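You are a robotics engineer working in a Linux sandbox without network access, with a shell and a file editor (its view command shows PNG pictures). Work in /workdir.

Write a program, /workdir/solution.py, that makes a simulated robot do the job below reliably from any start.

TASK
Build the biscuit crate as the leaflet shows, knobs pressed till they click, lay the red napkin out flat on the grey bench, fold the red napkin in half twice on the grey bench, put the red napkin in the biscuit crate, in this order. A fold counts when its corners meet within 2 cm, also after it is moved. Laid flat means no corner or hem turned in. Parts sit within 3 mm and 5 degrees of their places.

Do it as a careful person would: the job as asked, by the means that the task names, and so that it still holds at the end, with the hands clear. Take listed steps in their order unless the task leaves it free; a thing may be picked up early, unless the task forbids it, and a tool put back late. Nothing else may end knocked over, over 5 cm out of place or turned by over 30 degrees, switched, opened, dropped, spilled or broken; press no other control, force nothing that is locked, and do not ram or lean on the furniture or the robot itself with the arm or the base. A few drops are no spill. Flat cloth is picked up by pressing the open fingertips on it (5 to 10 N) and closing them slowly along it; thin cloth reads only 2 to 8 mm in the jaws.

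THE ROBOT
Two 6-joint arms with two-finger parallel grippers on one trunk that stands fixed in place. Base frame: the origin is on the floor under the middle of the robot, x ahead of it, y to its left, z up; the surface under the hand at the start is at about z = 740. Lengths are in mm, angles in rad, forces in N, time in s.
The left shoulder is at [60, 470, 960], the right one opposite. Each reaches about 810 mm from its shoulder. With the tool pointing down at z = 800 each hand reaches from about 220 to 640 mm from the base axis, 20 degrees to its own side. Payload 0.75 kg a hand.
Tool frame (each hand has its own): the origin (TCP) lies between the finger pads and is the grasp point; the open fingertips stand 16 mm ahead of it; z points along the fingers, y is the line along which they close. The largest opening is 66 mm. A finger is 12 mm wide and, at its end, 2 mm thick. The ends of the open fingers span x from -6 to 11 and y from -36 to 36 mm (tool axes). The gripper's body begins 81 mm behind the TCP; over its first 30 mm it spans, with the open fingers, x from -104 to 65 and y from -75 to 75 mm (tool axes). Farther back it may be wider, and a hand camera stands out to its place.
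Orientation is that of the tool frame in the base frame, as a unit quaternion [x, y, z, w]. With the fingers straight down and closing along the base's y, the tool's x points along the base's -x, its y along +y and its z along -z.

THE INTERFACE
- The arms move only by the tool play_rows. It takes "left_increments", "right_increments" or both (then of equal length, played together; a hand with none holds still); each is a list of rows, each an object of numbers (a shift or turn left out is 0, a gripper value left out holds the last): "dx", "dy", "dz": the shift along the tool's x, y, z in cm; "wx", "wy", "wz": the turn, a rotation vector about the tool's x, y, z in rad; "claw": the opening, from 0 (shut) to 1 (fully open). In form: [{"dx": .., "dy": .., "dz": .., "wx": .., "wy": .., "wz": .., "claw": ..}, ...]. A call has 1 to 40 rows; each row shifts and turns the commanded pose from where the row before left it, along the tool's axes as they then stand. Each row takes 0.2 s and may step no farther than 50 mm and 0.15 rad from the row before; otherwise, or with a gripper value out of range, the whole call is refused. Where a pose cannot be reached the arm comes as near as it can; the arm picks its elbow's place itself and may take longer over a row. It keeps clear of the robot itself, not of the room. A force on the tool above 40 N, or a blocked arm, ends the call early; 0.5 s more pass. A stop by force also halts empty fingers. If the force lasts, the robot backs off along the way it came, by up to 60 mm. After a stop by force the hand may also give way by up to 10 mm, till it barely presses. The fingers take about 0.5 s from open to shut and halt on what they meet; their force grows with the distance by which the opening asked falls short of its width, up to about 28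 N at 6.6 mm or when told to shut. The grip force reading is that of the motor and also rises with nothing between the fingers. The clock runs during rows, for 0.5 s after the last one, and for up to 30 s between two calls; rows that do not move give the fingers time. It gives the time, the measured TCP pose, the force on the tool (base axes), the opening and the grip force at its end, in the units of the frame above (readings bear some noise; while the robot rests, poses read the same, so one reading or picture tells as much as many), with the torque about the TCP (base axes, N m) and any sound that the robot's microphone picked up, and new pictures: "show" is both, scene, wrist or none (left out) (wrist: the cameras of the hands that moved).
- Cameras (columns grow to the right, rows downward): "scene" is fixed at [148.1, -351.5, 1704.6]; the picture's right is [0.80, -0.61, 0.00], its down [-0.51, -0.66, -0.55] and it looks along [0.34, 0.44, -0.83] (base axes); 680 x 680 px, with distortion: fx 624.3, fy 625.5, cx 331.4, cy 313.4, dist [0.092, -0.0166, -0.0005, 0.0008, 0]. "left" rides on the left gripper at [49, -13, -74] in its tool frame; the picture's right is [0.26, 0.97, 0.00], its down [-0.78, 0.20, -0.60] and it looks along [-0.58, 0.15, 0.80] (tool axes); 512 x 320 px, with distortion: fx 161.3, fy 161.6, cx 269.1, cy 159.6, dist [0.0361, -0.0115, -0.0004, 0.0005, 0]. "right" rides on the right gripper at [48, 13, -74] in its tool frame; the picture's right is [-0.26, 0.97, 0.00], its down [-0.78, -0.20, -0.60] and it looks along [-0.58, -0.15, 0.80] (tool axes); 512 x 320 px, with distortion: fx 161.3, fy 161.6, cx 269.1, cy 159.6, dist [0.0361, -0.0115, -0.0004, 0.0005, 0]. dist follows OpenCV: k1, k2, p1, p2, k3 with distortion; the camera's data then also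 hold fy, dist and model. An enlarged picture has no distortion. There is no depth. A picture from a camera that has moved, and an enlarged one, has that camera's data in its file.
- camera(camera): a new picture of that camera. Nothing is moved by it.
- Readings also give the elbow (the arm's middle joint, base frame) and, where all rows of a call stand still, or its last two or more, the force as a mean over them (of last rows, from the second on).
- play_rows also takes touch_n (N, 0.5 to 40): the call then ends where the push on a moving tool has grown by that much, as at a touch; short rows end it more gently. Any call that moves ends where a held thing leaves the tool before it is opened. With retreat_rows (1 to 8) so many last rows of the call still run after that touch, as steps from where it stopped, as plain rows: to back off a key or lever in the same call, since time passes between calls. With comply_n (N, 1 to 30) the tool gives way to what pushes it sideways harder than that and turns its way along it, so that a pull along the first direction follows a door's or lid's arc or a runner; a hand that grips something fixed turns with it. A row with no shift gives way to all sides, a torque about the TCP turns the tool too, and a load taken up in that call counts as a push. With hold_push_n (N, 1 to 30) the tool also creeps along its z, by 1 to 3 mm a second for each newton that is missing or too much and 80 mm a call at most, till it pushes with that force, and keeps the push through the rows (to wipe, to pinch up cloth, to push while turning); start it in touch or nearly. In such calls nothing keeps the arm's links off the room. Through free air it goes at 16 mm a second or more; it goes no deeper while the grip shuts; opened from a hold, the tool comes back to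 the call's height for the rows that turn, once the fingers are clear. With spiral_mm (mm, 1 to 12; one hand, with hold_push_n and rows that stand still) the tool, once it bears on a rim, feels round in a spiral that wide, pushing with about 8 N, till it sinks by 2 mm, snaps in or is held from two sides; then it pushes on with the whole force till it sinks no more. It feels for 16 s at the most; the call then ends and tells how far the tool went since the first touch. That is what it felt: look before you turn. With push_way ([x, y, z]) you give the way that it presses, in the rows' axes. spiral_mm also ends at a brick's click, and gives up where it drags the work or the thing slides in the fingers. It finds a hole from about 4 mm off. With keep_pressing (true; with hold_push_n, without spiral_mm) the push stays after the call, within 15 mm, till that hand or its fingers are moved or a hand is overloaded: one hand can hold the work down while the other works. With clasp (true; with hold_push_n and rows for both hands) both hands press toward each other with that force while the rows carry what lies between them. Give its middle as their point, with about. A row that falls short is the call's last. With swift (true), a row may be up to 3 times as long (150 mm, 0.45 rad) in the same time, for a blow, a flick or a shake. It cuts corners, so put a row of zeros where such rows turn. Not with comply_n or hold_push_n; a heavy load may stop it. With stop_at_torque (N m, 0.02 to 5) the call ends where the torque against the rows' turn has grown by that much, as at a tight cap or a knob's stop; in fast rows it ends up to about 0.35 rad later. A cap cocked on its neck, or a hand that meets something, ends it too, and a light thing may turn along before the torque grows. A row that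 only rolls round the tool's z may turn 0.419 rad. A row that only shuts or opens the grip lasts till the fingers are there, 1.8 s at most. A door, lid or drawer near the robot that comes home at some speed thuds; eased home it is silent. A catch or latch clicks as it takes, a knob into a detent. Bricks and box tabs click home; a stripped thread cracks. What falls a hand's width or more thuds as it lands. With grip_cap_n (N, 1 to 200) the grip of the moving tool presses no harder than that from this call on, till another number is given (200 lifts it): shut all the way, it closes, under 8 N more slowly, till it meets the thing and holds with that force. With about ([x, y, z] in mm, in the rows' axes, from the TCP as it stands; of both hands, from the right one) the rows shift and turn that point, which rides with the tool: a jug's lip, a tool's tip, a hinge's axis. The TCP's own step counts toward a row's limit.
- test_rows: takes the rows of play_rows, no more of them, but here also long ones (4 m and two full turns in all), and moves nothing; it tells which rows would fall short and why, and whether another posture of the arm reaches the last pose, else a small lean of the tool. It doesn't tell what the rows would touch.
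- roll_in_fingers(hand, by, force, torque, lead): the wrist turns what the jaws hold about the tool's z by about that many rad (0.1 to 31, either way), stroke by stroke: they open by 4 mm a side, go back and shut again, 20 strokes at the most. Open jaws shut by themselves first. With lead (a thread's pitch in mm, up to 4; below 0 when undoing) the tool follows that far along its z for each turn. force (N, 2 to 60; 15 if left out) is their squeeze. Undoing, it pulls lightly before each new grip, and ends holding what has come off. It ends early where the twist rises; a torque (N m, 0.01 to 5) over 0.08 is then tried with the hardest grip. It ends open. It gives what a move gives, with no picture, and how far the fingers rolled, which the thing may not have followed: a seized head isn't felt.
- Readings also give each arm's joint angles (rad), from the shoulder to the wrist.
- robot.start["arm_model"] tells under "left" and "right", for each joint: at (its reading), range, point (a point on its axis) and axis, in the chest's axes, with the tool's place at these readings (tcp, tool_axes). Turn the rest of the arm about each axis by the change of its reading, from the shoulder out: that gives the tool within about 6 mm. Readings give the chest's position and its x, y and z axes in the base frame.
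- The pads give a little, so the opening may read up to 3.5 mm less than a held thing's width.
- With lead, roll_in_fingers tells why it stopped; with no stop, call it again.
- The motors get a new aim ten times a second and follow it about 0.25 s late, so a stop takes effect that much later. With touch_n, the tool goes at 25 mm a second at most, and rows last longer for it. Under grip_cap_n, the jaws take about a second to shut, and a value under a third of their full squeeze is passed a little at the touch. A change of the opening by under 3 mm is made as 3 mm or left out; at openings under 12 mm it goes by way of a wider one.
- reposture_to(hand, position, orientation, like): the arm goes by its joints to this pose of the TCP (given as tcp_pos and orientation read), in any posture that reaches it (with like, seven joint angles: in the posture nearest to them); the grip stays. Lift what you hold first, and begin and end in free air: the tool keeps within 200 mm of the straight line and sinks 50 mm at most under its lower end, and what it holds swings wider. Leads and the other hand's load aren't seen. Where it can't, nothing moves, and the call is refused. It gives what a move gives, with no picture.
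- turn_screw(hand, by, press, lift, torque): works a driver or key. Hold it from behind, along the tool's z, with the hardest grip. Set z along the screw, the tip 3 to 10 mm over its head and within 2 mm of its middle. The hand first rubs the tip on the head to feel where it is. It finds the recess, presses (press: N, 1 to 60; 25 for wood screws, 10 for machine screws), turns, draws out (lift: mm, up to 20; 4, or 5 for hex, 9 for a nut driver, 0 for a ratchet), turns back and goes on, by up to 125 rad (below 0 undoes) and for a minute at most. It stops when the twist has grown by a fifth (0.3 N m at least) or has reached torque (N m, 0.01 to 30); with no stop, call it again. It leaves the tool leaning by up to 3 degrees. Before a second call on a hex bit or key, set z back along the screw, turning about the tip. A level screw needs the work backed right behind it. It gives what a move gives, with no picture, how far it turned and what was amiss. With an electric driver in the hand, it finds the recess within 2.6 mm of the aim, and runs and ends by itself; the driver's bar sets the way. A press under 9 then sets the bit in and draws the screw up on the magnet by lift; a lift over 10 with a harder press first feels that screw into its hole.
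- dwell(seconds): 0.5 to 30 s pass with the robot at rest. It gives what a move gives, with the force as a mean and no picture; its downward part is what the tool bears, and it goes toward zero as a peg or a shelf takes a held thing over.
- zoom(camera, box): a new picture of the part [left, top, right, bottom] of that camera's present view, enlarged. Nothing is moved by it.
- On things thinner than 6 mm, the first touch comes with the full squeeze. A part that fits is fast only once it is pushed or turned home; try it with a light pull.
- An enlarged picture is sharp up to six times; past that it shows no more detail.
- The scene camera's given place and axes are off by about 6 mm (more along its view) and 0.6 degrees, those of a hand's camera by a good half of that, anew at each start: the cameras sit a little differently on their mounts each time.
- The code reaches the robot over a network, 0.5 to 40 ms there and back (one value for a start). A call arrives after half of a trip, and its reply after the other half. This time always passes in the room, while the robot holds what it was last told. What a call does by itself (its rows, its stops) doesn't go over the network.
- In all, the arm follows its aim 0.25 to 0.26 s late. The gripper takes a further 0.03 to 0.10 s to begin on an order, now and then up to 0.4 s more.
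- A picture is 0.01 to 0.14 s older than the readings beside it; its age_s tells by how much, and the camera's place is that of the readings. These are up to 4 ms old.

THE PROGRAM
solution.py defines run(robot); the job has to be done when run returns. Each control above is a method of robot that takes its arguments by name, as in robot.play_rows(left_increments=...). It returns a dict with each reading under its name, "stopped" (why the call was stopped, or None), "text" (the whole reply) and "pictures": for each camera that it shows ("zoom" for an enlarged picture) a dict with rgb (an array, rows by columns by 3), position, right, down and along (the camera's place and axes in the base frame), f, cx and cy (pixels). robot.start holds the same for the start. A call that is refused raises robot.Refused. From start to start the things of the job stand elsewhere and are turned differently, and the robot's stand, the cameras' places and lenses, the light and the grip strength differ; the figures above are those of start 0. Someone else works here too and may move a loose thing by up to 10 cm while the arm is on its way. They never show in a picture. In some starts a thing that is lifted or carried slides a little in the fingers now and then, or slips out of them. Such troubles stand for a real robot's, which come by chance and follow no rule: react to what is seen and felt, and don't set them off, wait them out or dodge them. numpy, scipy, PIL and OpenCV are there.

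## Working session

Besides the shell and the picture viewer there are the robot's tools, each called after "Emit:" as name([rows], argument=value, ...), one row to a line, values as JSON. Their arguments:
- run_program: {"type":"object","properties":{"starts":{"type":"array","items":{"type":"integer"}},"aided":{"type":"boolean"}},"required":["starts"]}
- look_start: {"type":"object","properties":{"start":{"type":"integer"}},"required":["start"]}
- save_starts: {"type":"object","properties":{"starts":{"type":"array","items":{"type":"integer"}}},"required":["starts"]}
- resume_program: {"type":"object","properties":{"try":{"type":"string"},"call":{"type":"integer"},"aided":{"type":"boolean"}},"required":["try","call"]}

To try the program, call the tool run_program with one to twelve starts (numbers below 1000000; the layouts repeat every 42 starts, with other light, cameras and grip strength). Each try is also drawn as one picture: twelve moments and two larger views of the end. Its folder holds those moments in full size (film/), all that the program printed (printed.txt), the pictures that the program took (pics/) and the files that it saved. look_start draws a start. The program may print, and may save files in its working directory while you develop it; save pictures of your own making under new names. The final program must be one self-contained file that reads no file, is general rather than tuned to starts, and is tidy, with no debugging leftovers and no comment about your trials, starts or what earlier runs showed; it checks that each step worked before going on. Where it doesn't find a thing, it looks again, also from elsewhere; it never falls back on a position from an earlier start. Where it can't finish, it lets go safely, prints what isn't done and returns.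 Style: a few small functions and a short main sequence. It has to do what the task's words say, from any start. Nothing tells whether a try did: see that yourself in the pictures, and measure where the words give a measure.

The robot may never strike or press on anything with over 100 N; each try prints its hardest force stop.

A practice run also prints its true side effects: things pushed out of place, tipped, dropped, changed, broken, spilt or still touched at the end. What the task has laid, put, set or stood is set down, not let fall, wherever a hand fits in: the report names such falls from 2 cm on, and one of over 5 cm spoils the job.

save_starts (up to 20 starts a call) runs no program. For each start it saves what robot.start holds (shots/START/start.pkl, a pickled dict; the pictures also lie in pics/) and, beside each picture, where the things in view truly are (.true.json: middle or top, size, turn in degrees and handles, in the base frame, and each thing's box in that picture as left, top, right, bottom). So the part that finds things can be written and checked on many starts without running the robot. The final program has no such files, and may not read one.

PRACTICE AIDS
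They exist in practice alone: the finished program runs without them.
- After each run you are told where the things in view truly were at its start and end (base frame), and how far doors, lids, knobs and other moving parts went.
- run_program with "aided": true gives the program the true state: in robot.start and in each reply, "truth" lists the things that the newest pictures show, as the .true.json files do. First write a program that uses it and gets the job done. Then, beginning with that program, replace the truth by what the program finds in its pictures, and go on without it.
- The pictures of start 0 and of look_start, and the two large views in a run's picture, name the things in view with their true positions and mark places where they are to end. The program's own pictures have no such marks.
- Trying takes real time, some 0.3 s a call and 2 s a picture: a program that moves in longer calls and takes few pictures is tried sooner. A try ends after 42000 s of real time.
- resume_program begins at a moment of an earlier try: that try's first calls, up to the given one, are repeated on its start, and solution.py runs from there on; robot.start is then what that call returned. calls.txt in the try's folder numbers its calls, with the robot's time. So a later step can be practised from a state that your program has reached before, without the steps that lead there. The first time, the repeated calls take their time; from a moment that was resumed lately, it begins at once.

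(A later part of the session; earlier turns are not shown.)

Emit:
run_program(starts=[105,107,109,111,112,115,117,118,119,122,124,125], aided=true)

```text
start 105: the program ran to its end; ended at 2086 s after 1365 calls; force stops 0; side effects: none; picture: runs/168_start105/film.png
truly, at the start (base frame, mm): crate base middle [463.0, 107.0, 779.0], turned -102.0 degrees; green fir side middle [498.0, 417.0, 773.0], turned -3.0 degrees; red star side middle [496.0, 382.0, 773.0], turned -3.0 degrees; cream arched side middle [494.0, 347.0, 784.0], turned -3.0 degrees; green fir side middle [493.0, 312.0, 773.0], turned -3.0 degrees; handle rail middle [501.0, 498.0, 781.0], turned -3.0 degrees; handle rail middle [499.0, 455.0, 781.0], turned -3.0 degrees; red corner knob middle [276.0, 482.0, 751.0], turned -126.0 degrees; red corner knob middle [333.0, 436.0, 762.0], turned -93.0 degrees; red corner knob middle [345.0, 508.0, 759.0], turned 115.0 degrees; red corner knob middle [343.0, 376.0, 759.0], turned 171.0 degrees; red napkin middle [435.0, -221.0, 761.0], its own corners [[392.0, -250.0, 741.0], [340.0, -194.0, 741.0], [408.0, -153.0, 749.0], [516.0, -311.0, 741.0]], 23% lying open; grey bench top [645.0, 30.0, 740.0], turned 90.0 degrees; crate parts board middle [472.0, 403.0, 750.0], turned -93.0 degrees
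truly, at the end (base frame, mm): crate base middle [643.0, -362.0, 779.0], turned -90.0 degrees; green fir side middle [642.0, -477.0, 775.0], turned 180.0 degrees; red star side middle [528.0, -361.0, 775.0], turned -90.0 degrees; cream arched side middle [758.0, -362.0, 786.0], turned 90.0 degrees; green fir side middle [644.0, -247.0, 775.0], turned 0.0 degrees; handle rail middle [642.0, -477.0, 822.0], turned 180.0 degrees; handle rail middle [643.0, -247.0, 822.0], turned 0.0 degrees; red corner knob middle [527.0, -476.0, 823.0], turned 59.0 degrees; red corner knob middle [528.0, -246.0, 823.0], turned -135.0 degrees; red corner knob middle [757.0, -477.0, 823.0], turned 89.0 degrees; red corner knob middle [758.0, -247.0, 823.0], turned 99.0 degrees; red napkin middle [633.0, -360.0, 753.0], its own corners [[709.0, -439.0, 756.0], [710.0, -433.0, 757.0], [713.0, -435.0, 753.0], [697.0, -441.0, 759.0]], 26% lying open; grey bench top [645.0, 30.0, 740.0], turned 90.0 degrees; biscuit crate top [643.0, -362.0, 749.0], turned -90.0 degrees; crate parts board middle [471.0, 403.0, 750.0], turned -93.0 degrees
stowed [1379.4, 964]
Not done: the napkin is not seen to lie neatly folded in the crate.

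start 107: the program ran to its end; ended at 2174 s after 1427 calls; force stops 1, the hardest at 47 N; side effects: none; picture: runs/168_start107/film.png
truly, at the start (base frame, mm): crate base middle [407.0, 86.0, 779.0], turned -82.0 degrees; green fir side middle [479.0, 426.0, 773.0], turned 2.0 degrees; red star side middle [480.0, 391.0, 773.0], turned 2.0 degrees; cream arched side middle [481.0, 356.0, 784.0], turned 2.0 degrees; green fir side middle [482.0, 321.0, 773.0], turned 2.0 degrees; handle rail middle [476.0, 507.0, 781.0], turned 2.0 degrees; handle rail middle [477.0, 464.0, 781.0], turned 2.0 degrees; red corner knob middle [332.0, 494.0, 759.0], turned -10.0 degrees; red corner knob middle [261.0, 403.0, 751.0], turned 144.0 degrees; red corner knob middle [315.0, 378.0, 762.0], turned -88.0 degrees; red corner knob middle [330.0, 319.0, 759.0], turned -163.0 degrees; red napkin middle [483.0, -229.0, 757.0], its own corners [[442.0, -255.0, 740.0], [388.0, -229.0, 757.0], [435.0, -199.0, 771.0], [572.0, -304.0, 741.0]], 25% lying open; grey bench top [645.0, 30.0, 740.0], turned 90.0 degrees; biscuit crate top [407.0, 86.0, 749.0], turned -82.0 degrees; crate parts board middle [454.0, 410.0, 750.0], turned -88.0 degrees
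truly, at the end (base frame, mm): crate base middle [636.0, -371.0, 779.0], turned -90.0 degrees; green fir side middle [635.0, -487.0, 775.0], turned 180.0 degrees; red star side middle [521.0, -371.0, 775.0], turned -90.0 degrees; cream arched side middle [750.0, -373.0, 786.0], turned 90.0 degrees; green fir side middle [636.0, -256.0, 775.0], turned 0.0 degrees; handle rail middle [634.0, -487.0, 822.0], turned 180.0 degrees; handle rail middle [636.0, -256.0, 822.0], turned -1.0 degrees; red corner knob middle [751.0, -257.0, 823.0], turned 28.0 degrees; red corner knob middle [520.0, -486.0, 823.0], turned -11.0 degrees; red corner knob middle [521.0, -256.0, 823.0], turned -126.0 degrees; red corner knob middle [750.0, -487.0, 823.0], turned 104.0 degrees; red napkin middle [643.0, -397.0, 759.0], its own corners [[735.0, -330.0, 756.0], [702.0, -375.0, 751.0], [699.0, -361.0, 751.0], [710.0, -343.0, 751.0]], 24% lying open; grey bench top [645.0, 30.0, 740.0], turned 90.0 degrees; biscuit crate top [636.0, -371.0, 749.0], turned -90.0 degrees; crate parts board middle [452.0, 410.0, 750.0], turned -88.0 degrees
Not done: the napkin is not seen to lie neatly folded in the crate.

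start 109: the program ran to its end; ended at 2463 s after 1592 calls; force stops 4, the hardest at 56 N; side effects: none; picture: runs/168_start109/film.png
truly, at the start (base frame, mm): crate base middle [408.0, 79.0, 779.0], turned -85.0 degrees; green fir side middle [485.0, 404.0, 773.0], turned -1.0 degrees; red star side middle [484.0, 369.0, 773.0], turned -1.0 degrees; cream arched side middle [484.0, 334.0, 784.0], turned -1.0 degrees; green fir side middle [483.0, 299.0, 773.0], turned -1.0 degrees; handle rail middle [485.0, 485.0, 781.0], turned -1.0 degrees; handle rail middle [485.0, 442.0, 781.0], turned -1.0 degrees; red corner knob middle [274.0, 461.0, 751.0], turned -146.0 degrees; red corner knob middle [330.0, 488.0, 759.0], turned -62.0 degrees; red corner knob middle [334.0, 373.0, 759.0], turned -59.0 degrees; red corner knob middle [275.0, 355.0, 751.0], turned 82.0 degrees; red napkin middle [427.0, -213.0, 758.0], its own corners [[378.0, -234.0, 741.0], [424.0, -176.0, 775.0], [374.0, -151.0, 766.0], [507.0, -320.0, 741.0]], 28% lying open; grey bench top [645.0, 30.0, 740.0], turned 90.0 degrees; biscuit crate top [408.0, 79.0, 749.0], turned -85.0 degrees; crate parts board middle [459.0, 390.0, 750.0], turned -91.0 degrees
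truly, at the end (base frame, mm): crate base middle [634.0, -377.0, 779.0], turned -91.0 degrees; green fir side middle [631.0, -492.0, 775.0], turned 179.0 degrees; red star side middle [519.0, -375.0, 775.0], turned -91.0 degrees; cream arched side middle [749.0, -380.0, 786.0], turned 89.0 degrees; green fir side middle [636.0, -262.0, 775.0], turned -1.0 degrees; handle rail middle [631.0, -493.0, 822.0], turned 179.0 degrees; handle rail middle [637.0, -263.0, 822.0], turned -1.0 degrees; red corner knob middle [517.0, -490.0, 823.0], turned 70.0 degrees; red corner knob middle [522.0, -260.0, 823.0], turned 102.0 degrees; red corner knob middle [752.0, -265.0, 823.0], turned 74.0 degrees; red corner knob middle [747.0, -495.0, 823.0], turned 99.0 degrees; red napkin middle [654.0, -403.0, 755.0], its own corners [[733.0, -479.0, 753.0], [736.0, -463.0, 751.0], [722.0, -491.0, 751.0], [709.0, -482.0, 755.0]], 26% lying open; grey bench top [645.0, 30.0, 740.0], turned 90.0 degrees; biscuit crate top [634.0, -377.0, 749.0], turned -91.0 degrees; crate parts board middle [459.0, 390.0, 750.0], turned -91.0 degrees
stowed [2456.8, 1587]

start 111: the program ran to its end; ended at 2634 s after 1615 calls; force stops 0; side effects: none; picture: runs/168_start111/film.png
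truly, at the start (base frame, mm): crate base middle [496.0, 105.0, 779.0], turned -106.0 degrees; green fir side middle [478.0, 413.0, 773.0], turned 3.0 degrees; red star side middle [479.0, 378.0, 773.0], turned 3.0 degrees; cream arched side middle [481.0, 343.0, 784.0], turned 3.0 degrees; green fir side middle [482.0, 308.0, 773.0], turned 3.0 degrees; handle rail middle [474.0, 494.0, 781.0], turned 3.0 degrees; handle rail middle [476.0, 451.0, 781.0], turned 3.0 degrees; red corner knob middle [269.0, 515.0, 750.0], turned -31.0 degrees; red corner knob middle [312.0, 418.0, 762.0], turned -87.0 degrees; red corner knob middle [315.0, 364.0, 762.0], turned -87.0 degrees; red corner knob middle [340.0, 330.0, 759.0], turned 40.0 degrees; red napkin middle [429.0, -221.0, 754.0], its own corners [[393.0, -251.0, 741.0], [334.0, -197.0, 741.0], [431.0, -51.0, 741.0], [556.0, -288.0, 743.0]], 38% lying open; grey bench top [645.0, 30.0, 740.0], turned 90.0 degrees; biscuit crate top [496.0, 105.0, 749.0], turned -106.0 degrees; crate parts board middle [453.0, 397.0, 750.0], turned -87.0 degrees
truly, at the end (base frame, mm): crate base middle [640.0, -364.0, 779.0], turned -91.0 degrees; green fir side middle [639.0, -479.0, 775.0], turned 179.0 degrees; red star side middle [525.0, -363.0, 775.0], turned -91.0 degrees; cream arched side middle [755.0, -365.0, 786.0], turned 89.0 degrees; green fir side middle [642.0, -249.0, 775.0], turned -1.0 degrees; handle rail middle [638.0, -479.0, 821.0], turned 179.0 degrees; handle rail middle [642.0, -249.0, 822.0], turned -1.0 degrees; red corner knob middle [523.0, -477.0, 823.0], turned -89.0 degrees; red corner knob middle [757.0, -250.0, 823.0], turned 166.0 degrees; red corner knob middle [527.0, -247.0, 823.0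], turned -113.0 degrees; red corner knob middle [753.0, -480.0, 823.0], turned 86.0 degrees; red napkin middle [641.0, -360.0, 756.0], its own corners [[712.0, -438.0, 760.0], [715.0, -432.0, 762.0], [712.0, -440.0, 756.0], [699.0, -426.0, 751.0]], 24% lying open; grey bench top [645.0, 30.0, 740.0], turned 90.0 degrees; biscuit crate top [640.0, -364.0, 749.0], turned -91.0 degrees; crate parts board middle [452.0, 397.0, 750.0], turned -87.0 degrees
stowed [2628.8, 1610]

start 112: the program ran to its end; ended at 2277 s after 1627 calls; force stops 2, the hardest at 51 N; side effects: none; picture: runs/168_start112/film.png
truly, at the start (base frame, mm): crate base middle [404.0, 66.0, 779.0], turned -82.0 degrees; green fir side middle [475.0, 405.0, 773.0], turned 0.0 degrees; red star side middle [475.0, 370.0, 773.0], turned 0.0 degrees; cream arched side middle [475.0, 335.0, 784.0], turned 0.0 degrees; green fir side middle [475.0, 300.0, 773.0], turned 0.0 degrees; handle rail middle [475.0, 486.0, 781.0], turned 0.0 degrees; handle rail middle [475.0, 443.0, 781.0], turned 0.0 degrees; red corner knob middle [303.0, 518.0, 751.0], turned 125.0 degrees; red corner knob middle [259.0, 399.0, 750.0], turned 147.0 degrees; red corner knob middle [407.0, 263.0, 751.0], turned 155.0 degrees; red corner knob middle [331.0, 325.0, 759.0], turned 142.0 degrees; red napkin middle [483.0, -229.0, 757.0], its own corners [[441.0, -255.0, 740.0], [388.0, -229.0, 757.0], [434.0, -199.0, 771.0], [572.0, -304.0, 741.0]], 25% lying open; grey bench top [645.0, 30.0, 740.0], turned 90.0 degrees; biscuit crate top [404.0, 66.0, 749.0], turned -82.0 degrees; crate parts board middle [450.0, 390.0, 750.0], turned -90.0 degrees
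truly, at the end (base frame, mm): crate base middle [628.0, -374.0, 779.0], turned -91.0 degrees; green fir side middle [625.0, -489.0, 775.0], turned 179.0 degrees; red star side middle [514.0, -371.0, 775.0], turned -91.0 degrees; cream arched side middle [743.0, -376.0, 786.0], turned 89.0 degrees; green fir side middle [631.0, -259.0, 775.0], turned -1.0 degrees; handle rail middle [625.0, -489.0, 822.0], turned 179.0 degrees; handle rail middle [631.0, -259.0, 822.0], turned -1.0 degrees; red corner knob middle [741.0, -492.0, 823.0], turned 62.0 degrees; red corner knob middle [511.0, -486.0, 823.0], turned -143.0 degrees; red corner knob middle [407.0, 263.0, 751.0], turned 155.0 degrees; red corner knob middle [746.0, -262.0, 823.0], turned 61.0 degrees; red napkin middle [637.0, -382.0, 756.0], its own corners [[701.0, -463.0, 751.0], [691.0, -461.0, 751.0], [710.0, -472.0, 753.0], [688.0, -476.0, 766.0]], 26% lying open; grey bench top [645.0, 30.0, 740.0], turned 90.0 degrees; biscuit crate top [628.0, -374.0, 749.0], turned -91.0 degrees; crate parts board middle [449.0, 390.0, 750.0], turned -90.0 degrees
BUILD FAILED not all knobs are on
stowed [2271.6, 1622]

start 115: the program ran to its end; ended at 175 s after 182 calls; force stops 0; side effects: none; picture: runs/168_start115/film.png
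truly, at the start (base frame, mm): crate base middle [446.0, 48.0, 779.0], turned -85.0 degrees; green fir side middle [487.0, 420.0, 773.0], turned 5.0 degrees; red star side middle [490.0, 385.0, 773.0], turned 5.0 degrees; cream arched side middle [493.0, 350.0, 784.0], turned 5.0 degrees; green fir side middle [496.0, 315.0, 773.0], turned 5.0 degrees; handle rail middle [479.0, 501.0, 781.0], turned 5.0 degrees; handle rail middle [483.0, 458.0, 781.0], turned 5.0 degrees; red corner knob middle [318.0, 493.0, 759.0], turned 93.0 degrees; red corner knob middle [321.0, 417.0, 762.0], turned -85.0 degrees; red corner knob middle [311.0, 372.0, 759.0], turned 109.0 degrees; red corner knob middle [276.0, 320.0, 751.0], turned -139.0 degrees; red napkin middle [483.0, -229.0, 757.0], its own corners [[441.0, -255.0, 740.0], [388.0, -229.0, 757.0], [434.0, -199.0, 771.0], [572.0, -304.0, 741.0]], 25% lying open; grey bench top [645.0, 30.0, 740.0], turned 90.0 degrees; biscuit crate top [446.0, 48.0, 749.0], turned -85.0 degrees; crate parts board middle [463.0, 403.0, 750.0], turned -85.0 degrees
truly, at the end (base frame, mm): crate base middle [446.0, 48.0, 779.0], turned -85.0 degrees; green fir side middle [487.0, 420.0, 773.0], turned 5.0 degrees; red star side middle [490.0, 385.0, 773.0], turned 5.0 degrees; cream arched side middle [493.0, 350.0, 784.0], turned 5.0 degrees; green fir side middle [496.0, 315.0, 773.0], turned 5.0 degrees; handle rail middle [479.0, 501.0, 781.0], turned 5.0 degrees; handle rail middle [483.0, 458.0, 781.0], turned 5.0 degrees; red corner knob middle [318.0, 493.0, 759.0], turned 93.0 degrees; red corner knob middle [321.0, 417.0, 762.0], turned -85.0 degrees; red corner knob middle [311.0, 372.0, 759.0], turned 109.0 degrees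; red corner knob middle [276.0, 320.0, 751.0], turned -139.0 degrees; red napkin middle [645.0, -329.0, 757.0], its own corners [[571.0, -366.0, 741.0], [689.0, -234.0, 744.0], [625.0, -325.0, 741.0], [626.0, -457.0, 758.0]], 24% lying open; grey bench top [645.0, 30.0, 740.0], turned 90.0 degrees; biscuit crate top [446.0, 48.0, 749.0], turned -85.0 degrees; crate parts board middle [463.0, 403.0, 750.0], turned -85.0 degrees
BUILD FAILED the crate is not to be seen
Not done: the crate is not to be seen.

start 117: the program ran to its end; ended at 2011 s after 1599 calls; force stops 0; side effects: napkin on the floor; picture: runs/168_start117/film.png
truly, at the start (base frame, mm): crate base middle [443.0, 49.0, 779.0], turned -91.0 degrees; green fir side middle [483.0, 398.0, 773.0], turned -3.0 degrees; red star side middle [482.0, 363.0, 773.0], turned -3.0 degrees; cream arched side middle [480.0, 328.0, 784.0], turned -3.0 degrees; green fir side middle [479.0, 293.0, 773.0], turned -3.0 degrees; handle rail middle [487.0, 479.0, 781.0], turned -3.0 degrees; handle rail middle [485.0, 436.0, 781.0], turned -3.0 degrees; red corner knob middle [289.0, 529.0, 751.0], turned 155.0 degrees; red corner knob middle [275.0, 422.0, 751.0], turned 147.0 degrees; red corner knob middle [317.0, 363.0, 762.0], turned -93.0 degrees; red corner knob middle [277.0, 286.0, 751.0], turned -175.0 degrees; red napkin middle [444.0, -263.0, 756.0], its own corners [[395.0, -292.0, 741.0], [340.0, -270.0, 766.0], [474.0, -127.0, 741.0], [546.0, -357.0, 741.0]], 33% lying open; grey bench top [645.0, 30.0, 740.0], turned 90.0 degrees; biscuit crate top [443.0, 49.0, 749.0], turned -91.0 degrees; crate parts board middle [458.0, 384.0, 750.0], turned -93.0 degrees
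truly, at the end (base frame, mm): crate base middle [374.0, -406.0, 779.0], turned -93.0 degrees; green fir side middle [367.0, -521.0, 775.0], turned 177.0 degrees; red star side middle [259.0, -400.0, 775.0], turned -93.0 degrees; cream arched side middle [488.0, -413.0, 786.0], turned 87.0 degrees; green fir side middle [380.0, -291.0, 775.0], turned -3.0 degrees; handle rail middle [367.0, -522.0, 822.0], turned 177.0 degrees; handle rail middle [380.0, -292.0, 821.0], turned -3.0 degrees; red corner knob middle [289.0, 529.0, 751.0], turned 155.0 degrees; red corner knob middle [252.0, -515.0, 823.0], turned 142.0 degrees; red corner knob middle [265.0, -285.0, 823.0], turned -132.0 degrees; red corner knob middle [482.0, -528.0, 823.0], turned -2.0 degrees; red napkin middle [263.0, 164.0, 19.0], its own corners [[427.0, 170.0, 14.0], [317.0, 222.0, 10.0], [140.0, 87.0, 70.0], [197.0, 233.0, 1.0]], 29% lying open; grey bench top [645.0, 30.0, 740.0], turned 90.0 degrees; biscuit crate top [374.0, -406.0, 749.0], turned -93.0 degrees; crate parts board middle [456.0, 384.0, 750.0], turned -93.0 degrees
Not done: a knob is on its peg but was not heard to click.
Not done: the napkin is not to be seen.

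start 118: the program ran to its end; ended at 2445 s after 1589 calls; force stops 2, the hardest at 49 N; side effects: none; picture: runs/168_start118/film.png
truly, at the start (base frame, mm): crate base middle [490.0, 48.0, 779.0], turned -100.0 degrees; green fir side middle [495.0, 395.0, 773.0], turned 1.0 degrees; red star side middle [495.0, 360.0, 773.0], turned 1.0 degrees; cream arched side middle [496.0, 325.0, 784.0], turned 1.0 degrees; green fir side middle [496.0, 290.0, 773.0], turned 1.0 degrees; handle rail middle [494.0, 476.0, 781.0], turned 1.0 degrees; handle rail middle [494.0, 433.0, 781.0], turned 1.0 degrees; red corner knob middle [283.0, 494.0, 751.0], turned 36.0 degrees; red corner knob middle [327.0, 439.0, 759.0], turned 80.0 degrees; red corner knob middle [292.0, 372.0, 754.0], turned 148.0 degrees; red corner knob middle [331.0, 298.0, 762.0], turned -89.0 degrees; red napkin middle [483.0, -229.0, 757.0], its own corners [[441.0, -255.0, 740.0], [388.0, -229.0, 757.0], [434.0, -199.0, 771.0], [572.0, -304.0, 741.0]], 25% lying open; grey bench top [645.0, 30.0, 740.0], turned 90.0 degrees; biscuit crate top [490.0, 48.0, 749.0], turned -100.0 degrees; crate parts board middle [470.0, 379.0, 750.0], turned -89.0 degrees
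truly, at the end (base frame, mm): crate base middle [632.0, -369.0, 779.0], turned -90.0 degrees; green fir side middle [630.0, -484.0, 775.0], turned 180.0 degrees; red star side middle [517.0, -369.0, 775.0], turned -90.0 degrees; cream arched side middle [747.0, -371.0, 786.0], turned -90.0 degrees; green fir side middle [632.0, -254.0, 775.0], turned 0.0 degrees; handle rail middle [631.0, -485.0, 822.0], turned 180.0 degrees; handle rail middle [632.0, -255.0, 822.0], turned 0.0 degrees; red corner knob middle [516.0, -484.0, 823.0], turned 39.0 degrees; red corner knob middle [746.0, -485.0, 823.0], turned 96.0 degrees; red corner knob middle [747.0, -255.0, 823.0], turned 139.0 degrees; red corner knob middle [517.0, -254.0, 823.0], turned -104.0 degrees; red napkin middle [632.0, -383.0, 754.0], its own corners [[711.0, -456.0, 763.0], [711.0, -453.0, 761.0], [712.0, -450.0, 752.0], [697.0, -438.0, 750.0]], 25% lying open; grey bench top [645.0, 30.0, 740.0], turned 90.0 degrees; biscuit crate top [632.0, -369.0, 749.0], turned -90.0 degrees; crate parts board middle [470.0, 377.0, 750.0], turned -90.0 degrees
stowed [1584.0, 1087]
stowed [2439.2, 1584]

start 119: the program ran to its end; ended at 2073 s after 1356 calls; force stops 0; side effects: none; picture: runs/168_start119/film.png
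truly, at the start (base frame, mm): crate base middle [489.0, 43.0, 779.0], turned -85.0 degrees; green fir side middle [485.0, 413.0, 773.0], turned 0.0 degrees; red star side middle [485.0, 378.0, 773.0], turned 0.0 degrees; cream arched side middle [485.0, 343.0, 784.0], turned 0.0 degrees; green fir side middle [485.0, 308.0, 773.0], turned 0.0 degrees; handle rail middle [485.0, 494.0, 781.0], turned 0.0 degrees; handle rail middle [485.0, 451.0, 781.0], turned 0.0 degrees; red corner knob middle [320.0, 478.0, 762.0], turned -90.0 degrees; red corner knob middle [282.0, 516.0, 751.0], turned 93.0 degrees; red corner knob middle [285.0, 259.0, 751.0], turned -166.0 degrees; red corner knob middle [331.0, 408.0, 759.0], turned 82.0 degrees; red napkin middle [483.0, -229.0, 757.0], its own corners [[442.0, -255.0, 740.0], [388.0, -229.0, 757.0], [435.0, -199.0, 771.0], [572.0, -304.0, 741.0]], 25% lying open; grey bench top [645.0, 30.0, 740.0], turned 90.0 degrees; biscuit crate top [489.0, 43.0, 749.0], turned -85.0 degrees; crate parts board middle [460.0, 398.0, 750.0], turned -90.0 degrees
truly, at the end (base frame, mm): crate base middle [637.0, -362.0, 779.0], turned -91.0 degrees; green fir side middle [635.0, -476.0, 775.0], turned 179.0 degrees; red star side middle [522.0, -360.0, 775.0], turned -91.0 degrees; cream arched side middle [752.0, -363.0, 786.0], turned 89.0 degrees; green fir side middle [638.0, -246.0, 775.0], turned -1.0 degrees; handle rail middle [635.0, -477.0, 822.0], turned 179.0 degrees; handle rail middle [639.0, -247.0, 822.0], turned -1.0 degrees; red corner knob middle [754.0, -248.0, 823.0], turned -133.0 degrees; red corner knob middle [750.0, -478.0, 823.0], turned 98.0 degrees; red corner knob middle [524.0, -245.0, 823.0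], turned -118.0 degrees; red corner knob middle [520.0, -475.0, 823.0], turned 155.0 degrees; red napkin middle [643.0, -364.0, 757.0], its own corners [[711.0, -440.0, 753.0], [720.0, -428.0, 751.0], [713.0, -439.0, 759.0], [712.0, -439.0, 751.0]], 23% lying open; grey bench top [645.0, 30.0, 740.0], turned 90.0 degrees; biscuit crate top [637.0, -362.0, 749.0], turned -91.0 degrees; crate parts board middle [458.0, 398.0, 750.0], turned -90.0 degrees
Not done: the napkin is not seen to lie neatly folded in the crate.

start 122: the program ran to its end; ended at 1968 s after 1339 calls; force stops 0; side effects: none; picture: runs/168_start122/film.png
truly, at the start (base frame, mm): crate base middle [494.0, 142.0, 779.0], turned -96.0 degrees; green fir side middle [492.0, 432.0, 773.0], turned 0.0 degrees; red star side middle [492.0, 397.0, 773.0], turned 0.0 degrees; cream arched side middle [492.0, 362.0, 784.0], turned 0.0 degrees; green fir side middle [492.0, 327.0, 773.0], turned 0.0 degrees; handle rail middle [491.0, 513.0, 781.0], turned 0.0 degrees; handle rail middle [491.0, 470.0, 781.0], turned 0.0 degrees; red corner knob middle [271.0, 471.0, 751.0], turned 142.0 degrees; red corner knob middle [337.0, 460.0, 759.0], turned 113.0 degrees; red corner knob middle [327.0, 389.0, 762.0], turned -90.0 degrees; red corner knob middle [285.0, 310.0, 751.0], turned 11.0 degrees; red napkin middle [413.0, -216.0, 758.0], its own corners [[361.0, -244.0, 740.0], [333.0, -154.0, 741.0], [446.0, -141.0, 741.0], [499.0, -302.0, 741.0]], 32% lying open; biscuit crate top [494.0, 142.0, 749.0], turned -96.0 degrees; crate parts board middle [467.0, 417.0, 750.0], turned -90.0 degrees
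truly, at the end (base frame, mm): crate base middle [638.0, -359.0, 779.0], turned -90.0 degrees; green fir side middle [639.0, -473.0, 775.0], turned -180.0 degrees; red star side middle [524.0, -360.0, 775.0], turned -90.0 degrees; cream arched side middle [753.0, -357.0, 786.0], turned 90.0 degrees; green fir side middle [638.0, -243.0, 775.0], turned 0.0 degrees; handle rail middle [639.0, -474.0, 822.0], turned -180.0 degrees; handle rail middle [637.0, -244.0, 822.0], turned 0.0 degrees; red corner knob middle [754.0, -473.0, 823.0], turned 97.0 degrees; red corner knob middle [753.0, -243.0, 823.0], turned 101.0 degrees; red corner knob middle [523.0, -244.0, 823.0], turned -120.0 degrees; red corner knob middle [524.0, -474.0, 823.0], turned 22.0 degrees; red napkin middle [640.0, -367.0, 756.0], its own corners [[708.0, -444.0, 758.0], [718.0, -442.0, 759.0], [711.0, -444.0, 753.0], [699.0, -430.0, 750.0]], 24% lying open; grey bench top [645.0, 30.0, 740.0], turned 90.0 degrees; biscuit crate top [638.0, -359.0, 749.0], turned -90.0 degrees; crate parts board middle [464.0, 417.0, 750.0], turned -90.0 degrees
stowed [1964.4, 1335]

start 124: the program ran to its end; ended at 2789 s after 1794 calls; force stops 2, the hardest at 48 N; side effects: none; picture: runs/168_start124/film.png
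truly, at the start (base frame, mm): crate base middle [426.0, 28.0, 779.0], turned -82.0 degrees; green fir side middle [484.0, 417.0, 773.0], turned 0.0 degrees; red star side middle [484.0, 382.0, 773.0], turned 0.0 degrees; cream arched side middle [484.0, 347.0, 784.0], turned 0.0 degrees; green fir side middle [484.0, 312.0, 773.0], turned 0.0 degrees; handle rail middle [485.0, 498.0, 781.0], turned 0.0 degrees; handle rail middle [485.0, 455.0, 781.0], turned 0.0 degrees; red corner knob middle [277.0, 485.0, 751.0], turned -171.0 degrees; red corner knob middle [266.0, 348.0, 750.0], turned 45.0 degrees; red corner knob middle [319.0, 376.0, 762.0], turned -90.0 degrees; red corner knob middle [328.0, 238.0, 750.0], turned 64.0 degrees; red napkin middle [410.0, -219.0, 757.0], its own corners [[370.0, -245.0, 741.0], [328.0, -189.0, 744.0], [424.0, -93.0, 757.0], [524.0, -291.0, 741.0]], 34% lying open; grey bench top [645.0, 30.0, 740.0], turned 90.0 degrees; biscuit crate top [426.0, 28.0, 749.0], turned -82.0 degrees; crate parts board middle [459.0, 402.0, 750.0], turned -90.0 degrees
truly, at the end (base frame, mm): crate base middle [641.0, -365.0, 779.0], turned -90.0 degrees; green fir side middle [640.0, -480.0, 775.0], turned 180.0 degrees; red star side middle [526.0, -365.0, 775.0], turned -90.0 degrees; cream arched side middle [756.0, -365.0, 786.0], turned 90.0 degrees; green fir side middle [641.0, -250.0, 775.0], turned 0.0 degrees; handle rail middle [640.0, -481.0, 822.0], turned 180.0 degrees; handle rail middle [641.0, -250.0, 822.0], turned 0.0 degrees; red corner knob middle [756.0, -480.0, 823.0], turned 110.0 degrees; red corner knob middle [526.0, -250.0, 823.0], turned -136.0 degrees; red corner knob middle [526.0, -480.0, 823.0],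 turned 163.0 degrees; red corner knob middle [756.0, -250.0, 823.0], turned -91.0 degrees; red napkin middle [654.0, -378.0, 757.0], its own corners [[726.0, -456.0, 763.0], [729.0, -450.0, 752.0], [725.0, -450.0, 752.0], [729.0, -447.0, 763.0]], 25% lying open; biscuit crate top [641.0, -365.0, 749.0], turned -90.0 degrees; crate parts board middle [459.0, 402.0, 750.0], turned -90.0 degrees
stowed [2783.5, 1789]

start 125: the program ran to its end; ended at 2542 s after 1655 calls; force stops 1, the hardest at 48 N; side effects: none; picture: runs/168_start125/film.png
truly, at the start (base frame, mm): crate base middle [496.0, 184.0, 779.0], turned -92.0 degrees; green fir side middle [467.0, 479.0, 773.0], turned 4.0 degrees; red star side middle [470.0, 444.0, 773.0], turned 4.0 degrees; cream arched side middle [472.0, 409.0, 784.0], turned 4.0 degrees; green fir side middle [474.0, 374.0, 773.0], turned 4.0 degrees; handle rail middle [462.0, 559.0, 781.0], turned 4.0 degrees; handle rail middle [465.0, 517.0, 781.0], turned 4.0 degrees; red corner knob middle [293.0, 559.0, 759.0], turned -94.0 degrees; red corner knob middle [292.0, 444.0, 759.0], turned -136.0 degrees; red corner knob middle [318.0, 286.0, 751.0], turned 168.0 degrees; red corner knob middle [321.0, 400.0, 759.0], turned -76.0 degrees; red napkin middle [421.0, -200.0, 756.0], its own corners [[400.0, -248.0, 741.0], [329.0, -202.0, 741.0], [418.0, -84.0, 741.0], [551.0, -245.0, 742.0]], 33% lying open; grey bench top [645.0, 80.0, 740.0], turned 90.0 degrees; crate parts board middle [443.0, 462.0, 750.0], turned -86.0 degrees
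truly, at the end (base frame, mm): crate base middle [632.0, -372.0, 779.0], turned -92.0 degrees; green fir side middle [628.0, -487.0, 775.0], turned 178.0 degrees; red star side middle [517.0, -369.0, 775.0], turned -92.0 degrees; cream arched side middle [747.0, -376.0, 786.0], turned 88.0 degrees; green fir side middle [636.0, -257.0, 775.0], turned -2.0 degrees; handle rail middle [628.0, -487.0, 822.0], turned 178.0 degrees; handle rail middle [635.0, -257.0, 822.0], turned -2.0 degrees; red corner knob middle [514.0, -483.0, 823.0], turned 66.0 degrees; red corner knob middle [744.0, -490.0, 823.0], turned 102.0 degrees; red corner knob middle [521.0, -254.0, 823.0], turned 111.0 degrees; red corner knob middle [750.0, -260.0, 823.0], turned 101.0 degrees; red napkin middle [634.0, -385.0, 755.0], its own corners [[670.0, -461.0, 776.0], [706.0, -456.0, 751.0], [703.0, -457.0, 751.0], [699.0, -448.0, 751.0]], 24% lying open; grey bench top [645.0, 80.0, 740.0], turned 90.0 degrees; biscuit crate top [632.0, -372.0, 749.0], turned -92.0 degrees; crate parts board middle [443.0, 462.0, 750.0], turned -86.0 degrees
Not done: the napkin is not seen to lie neatly folded in the crate.
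```

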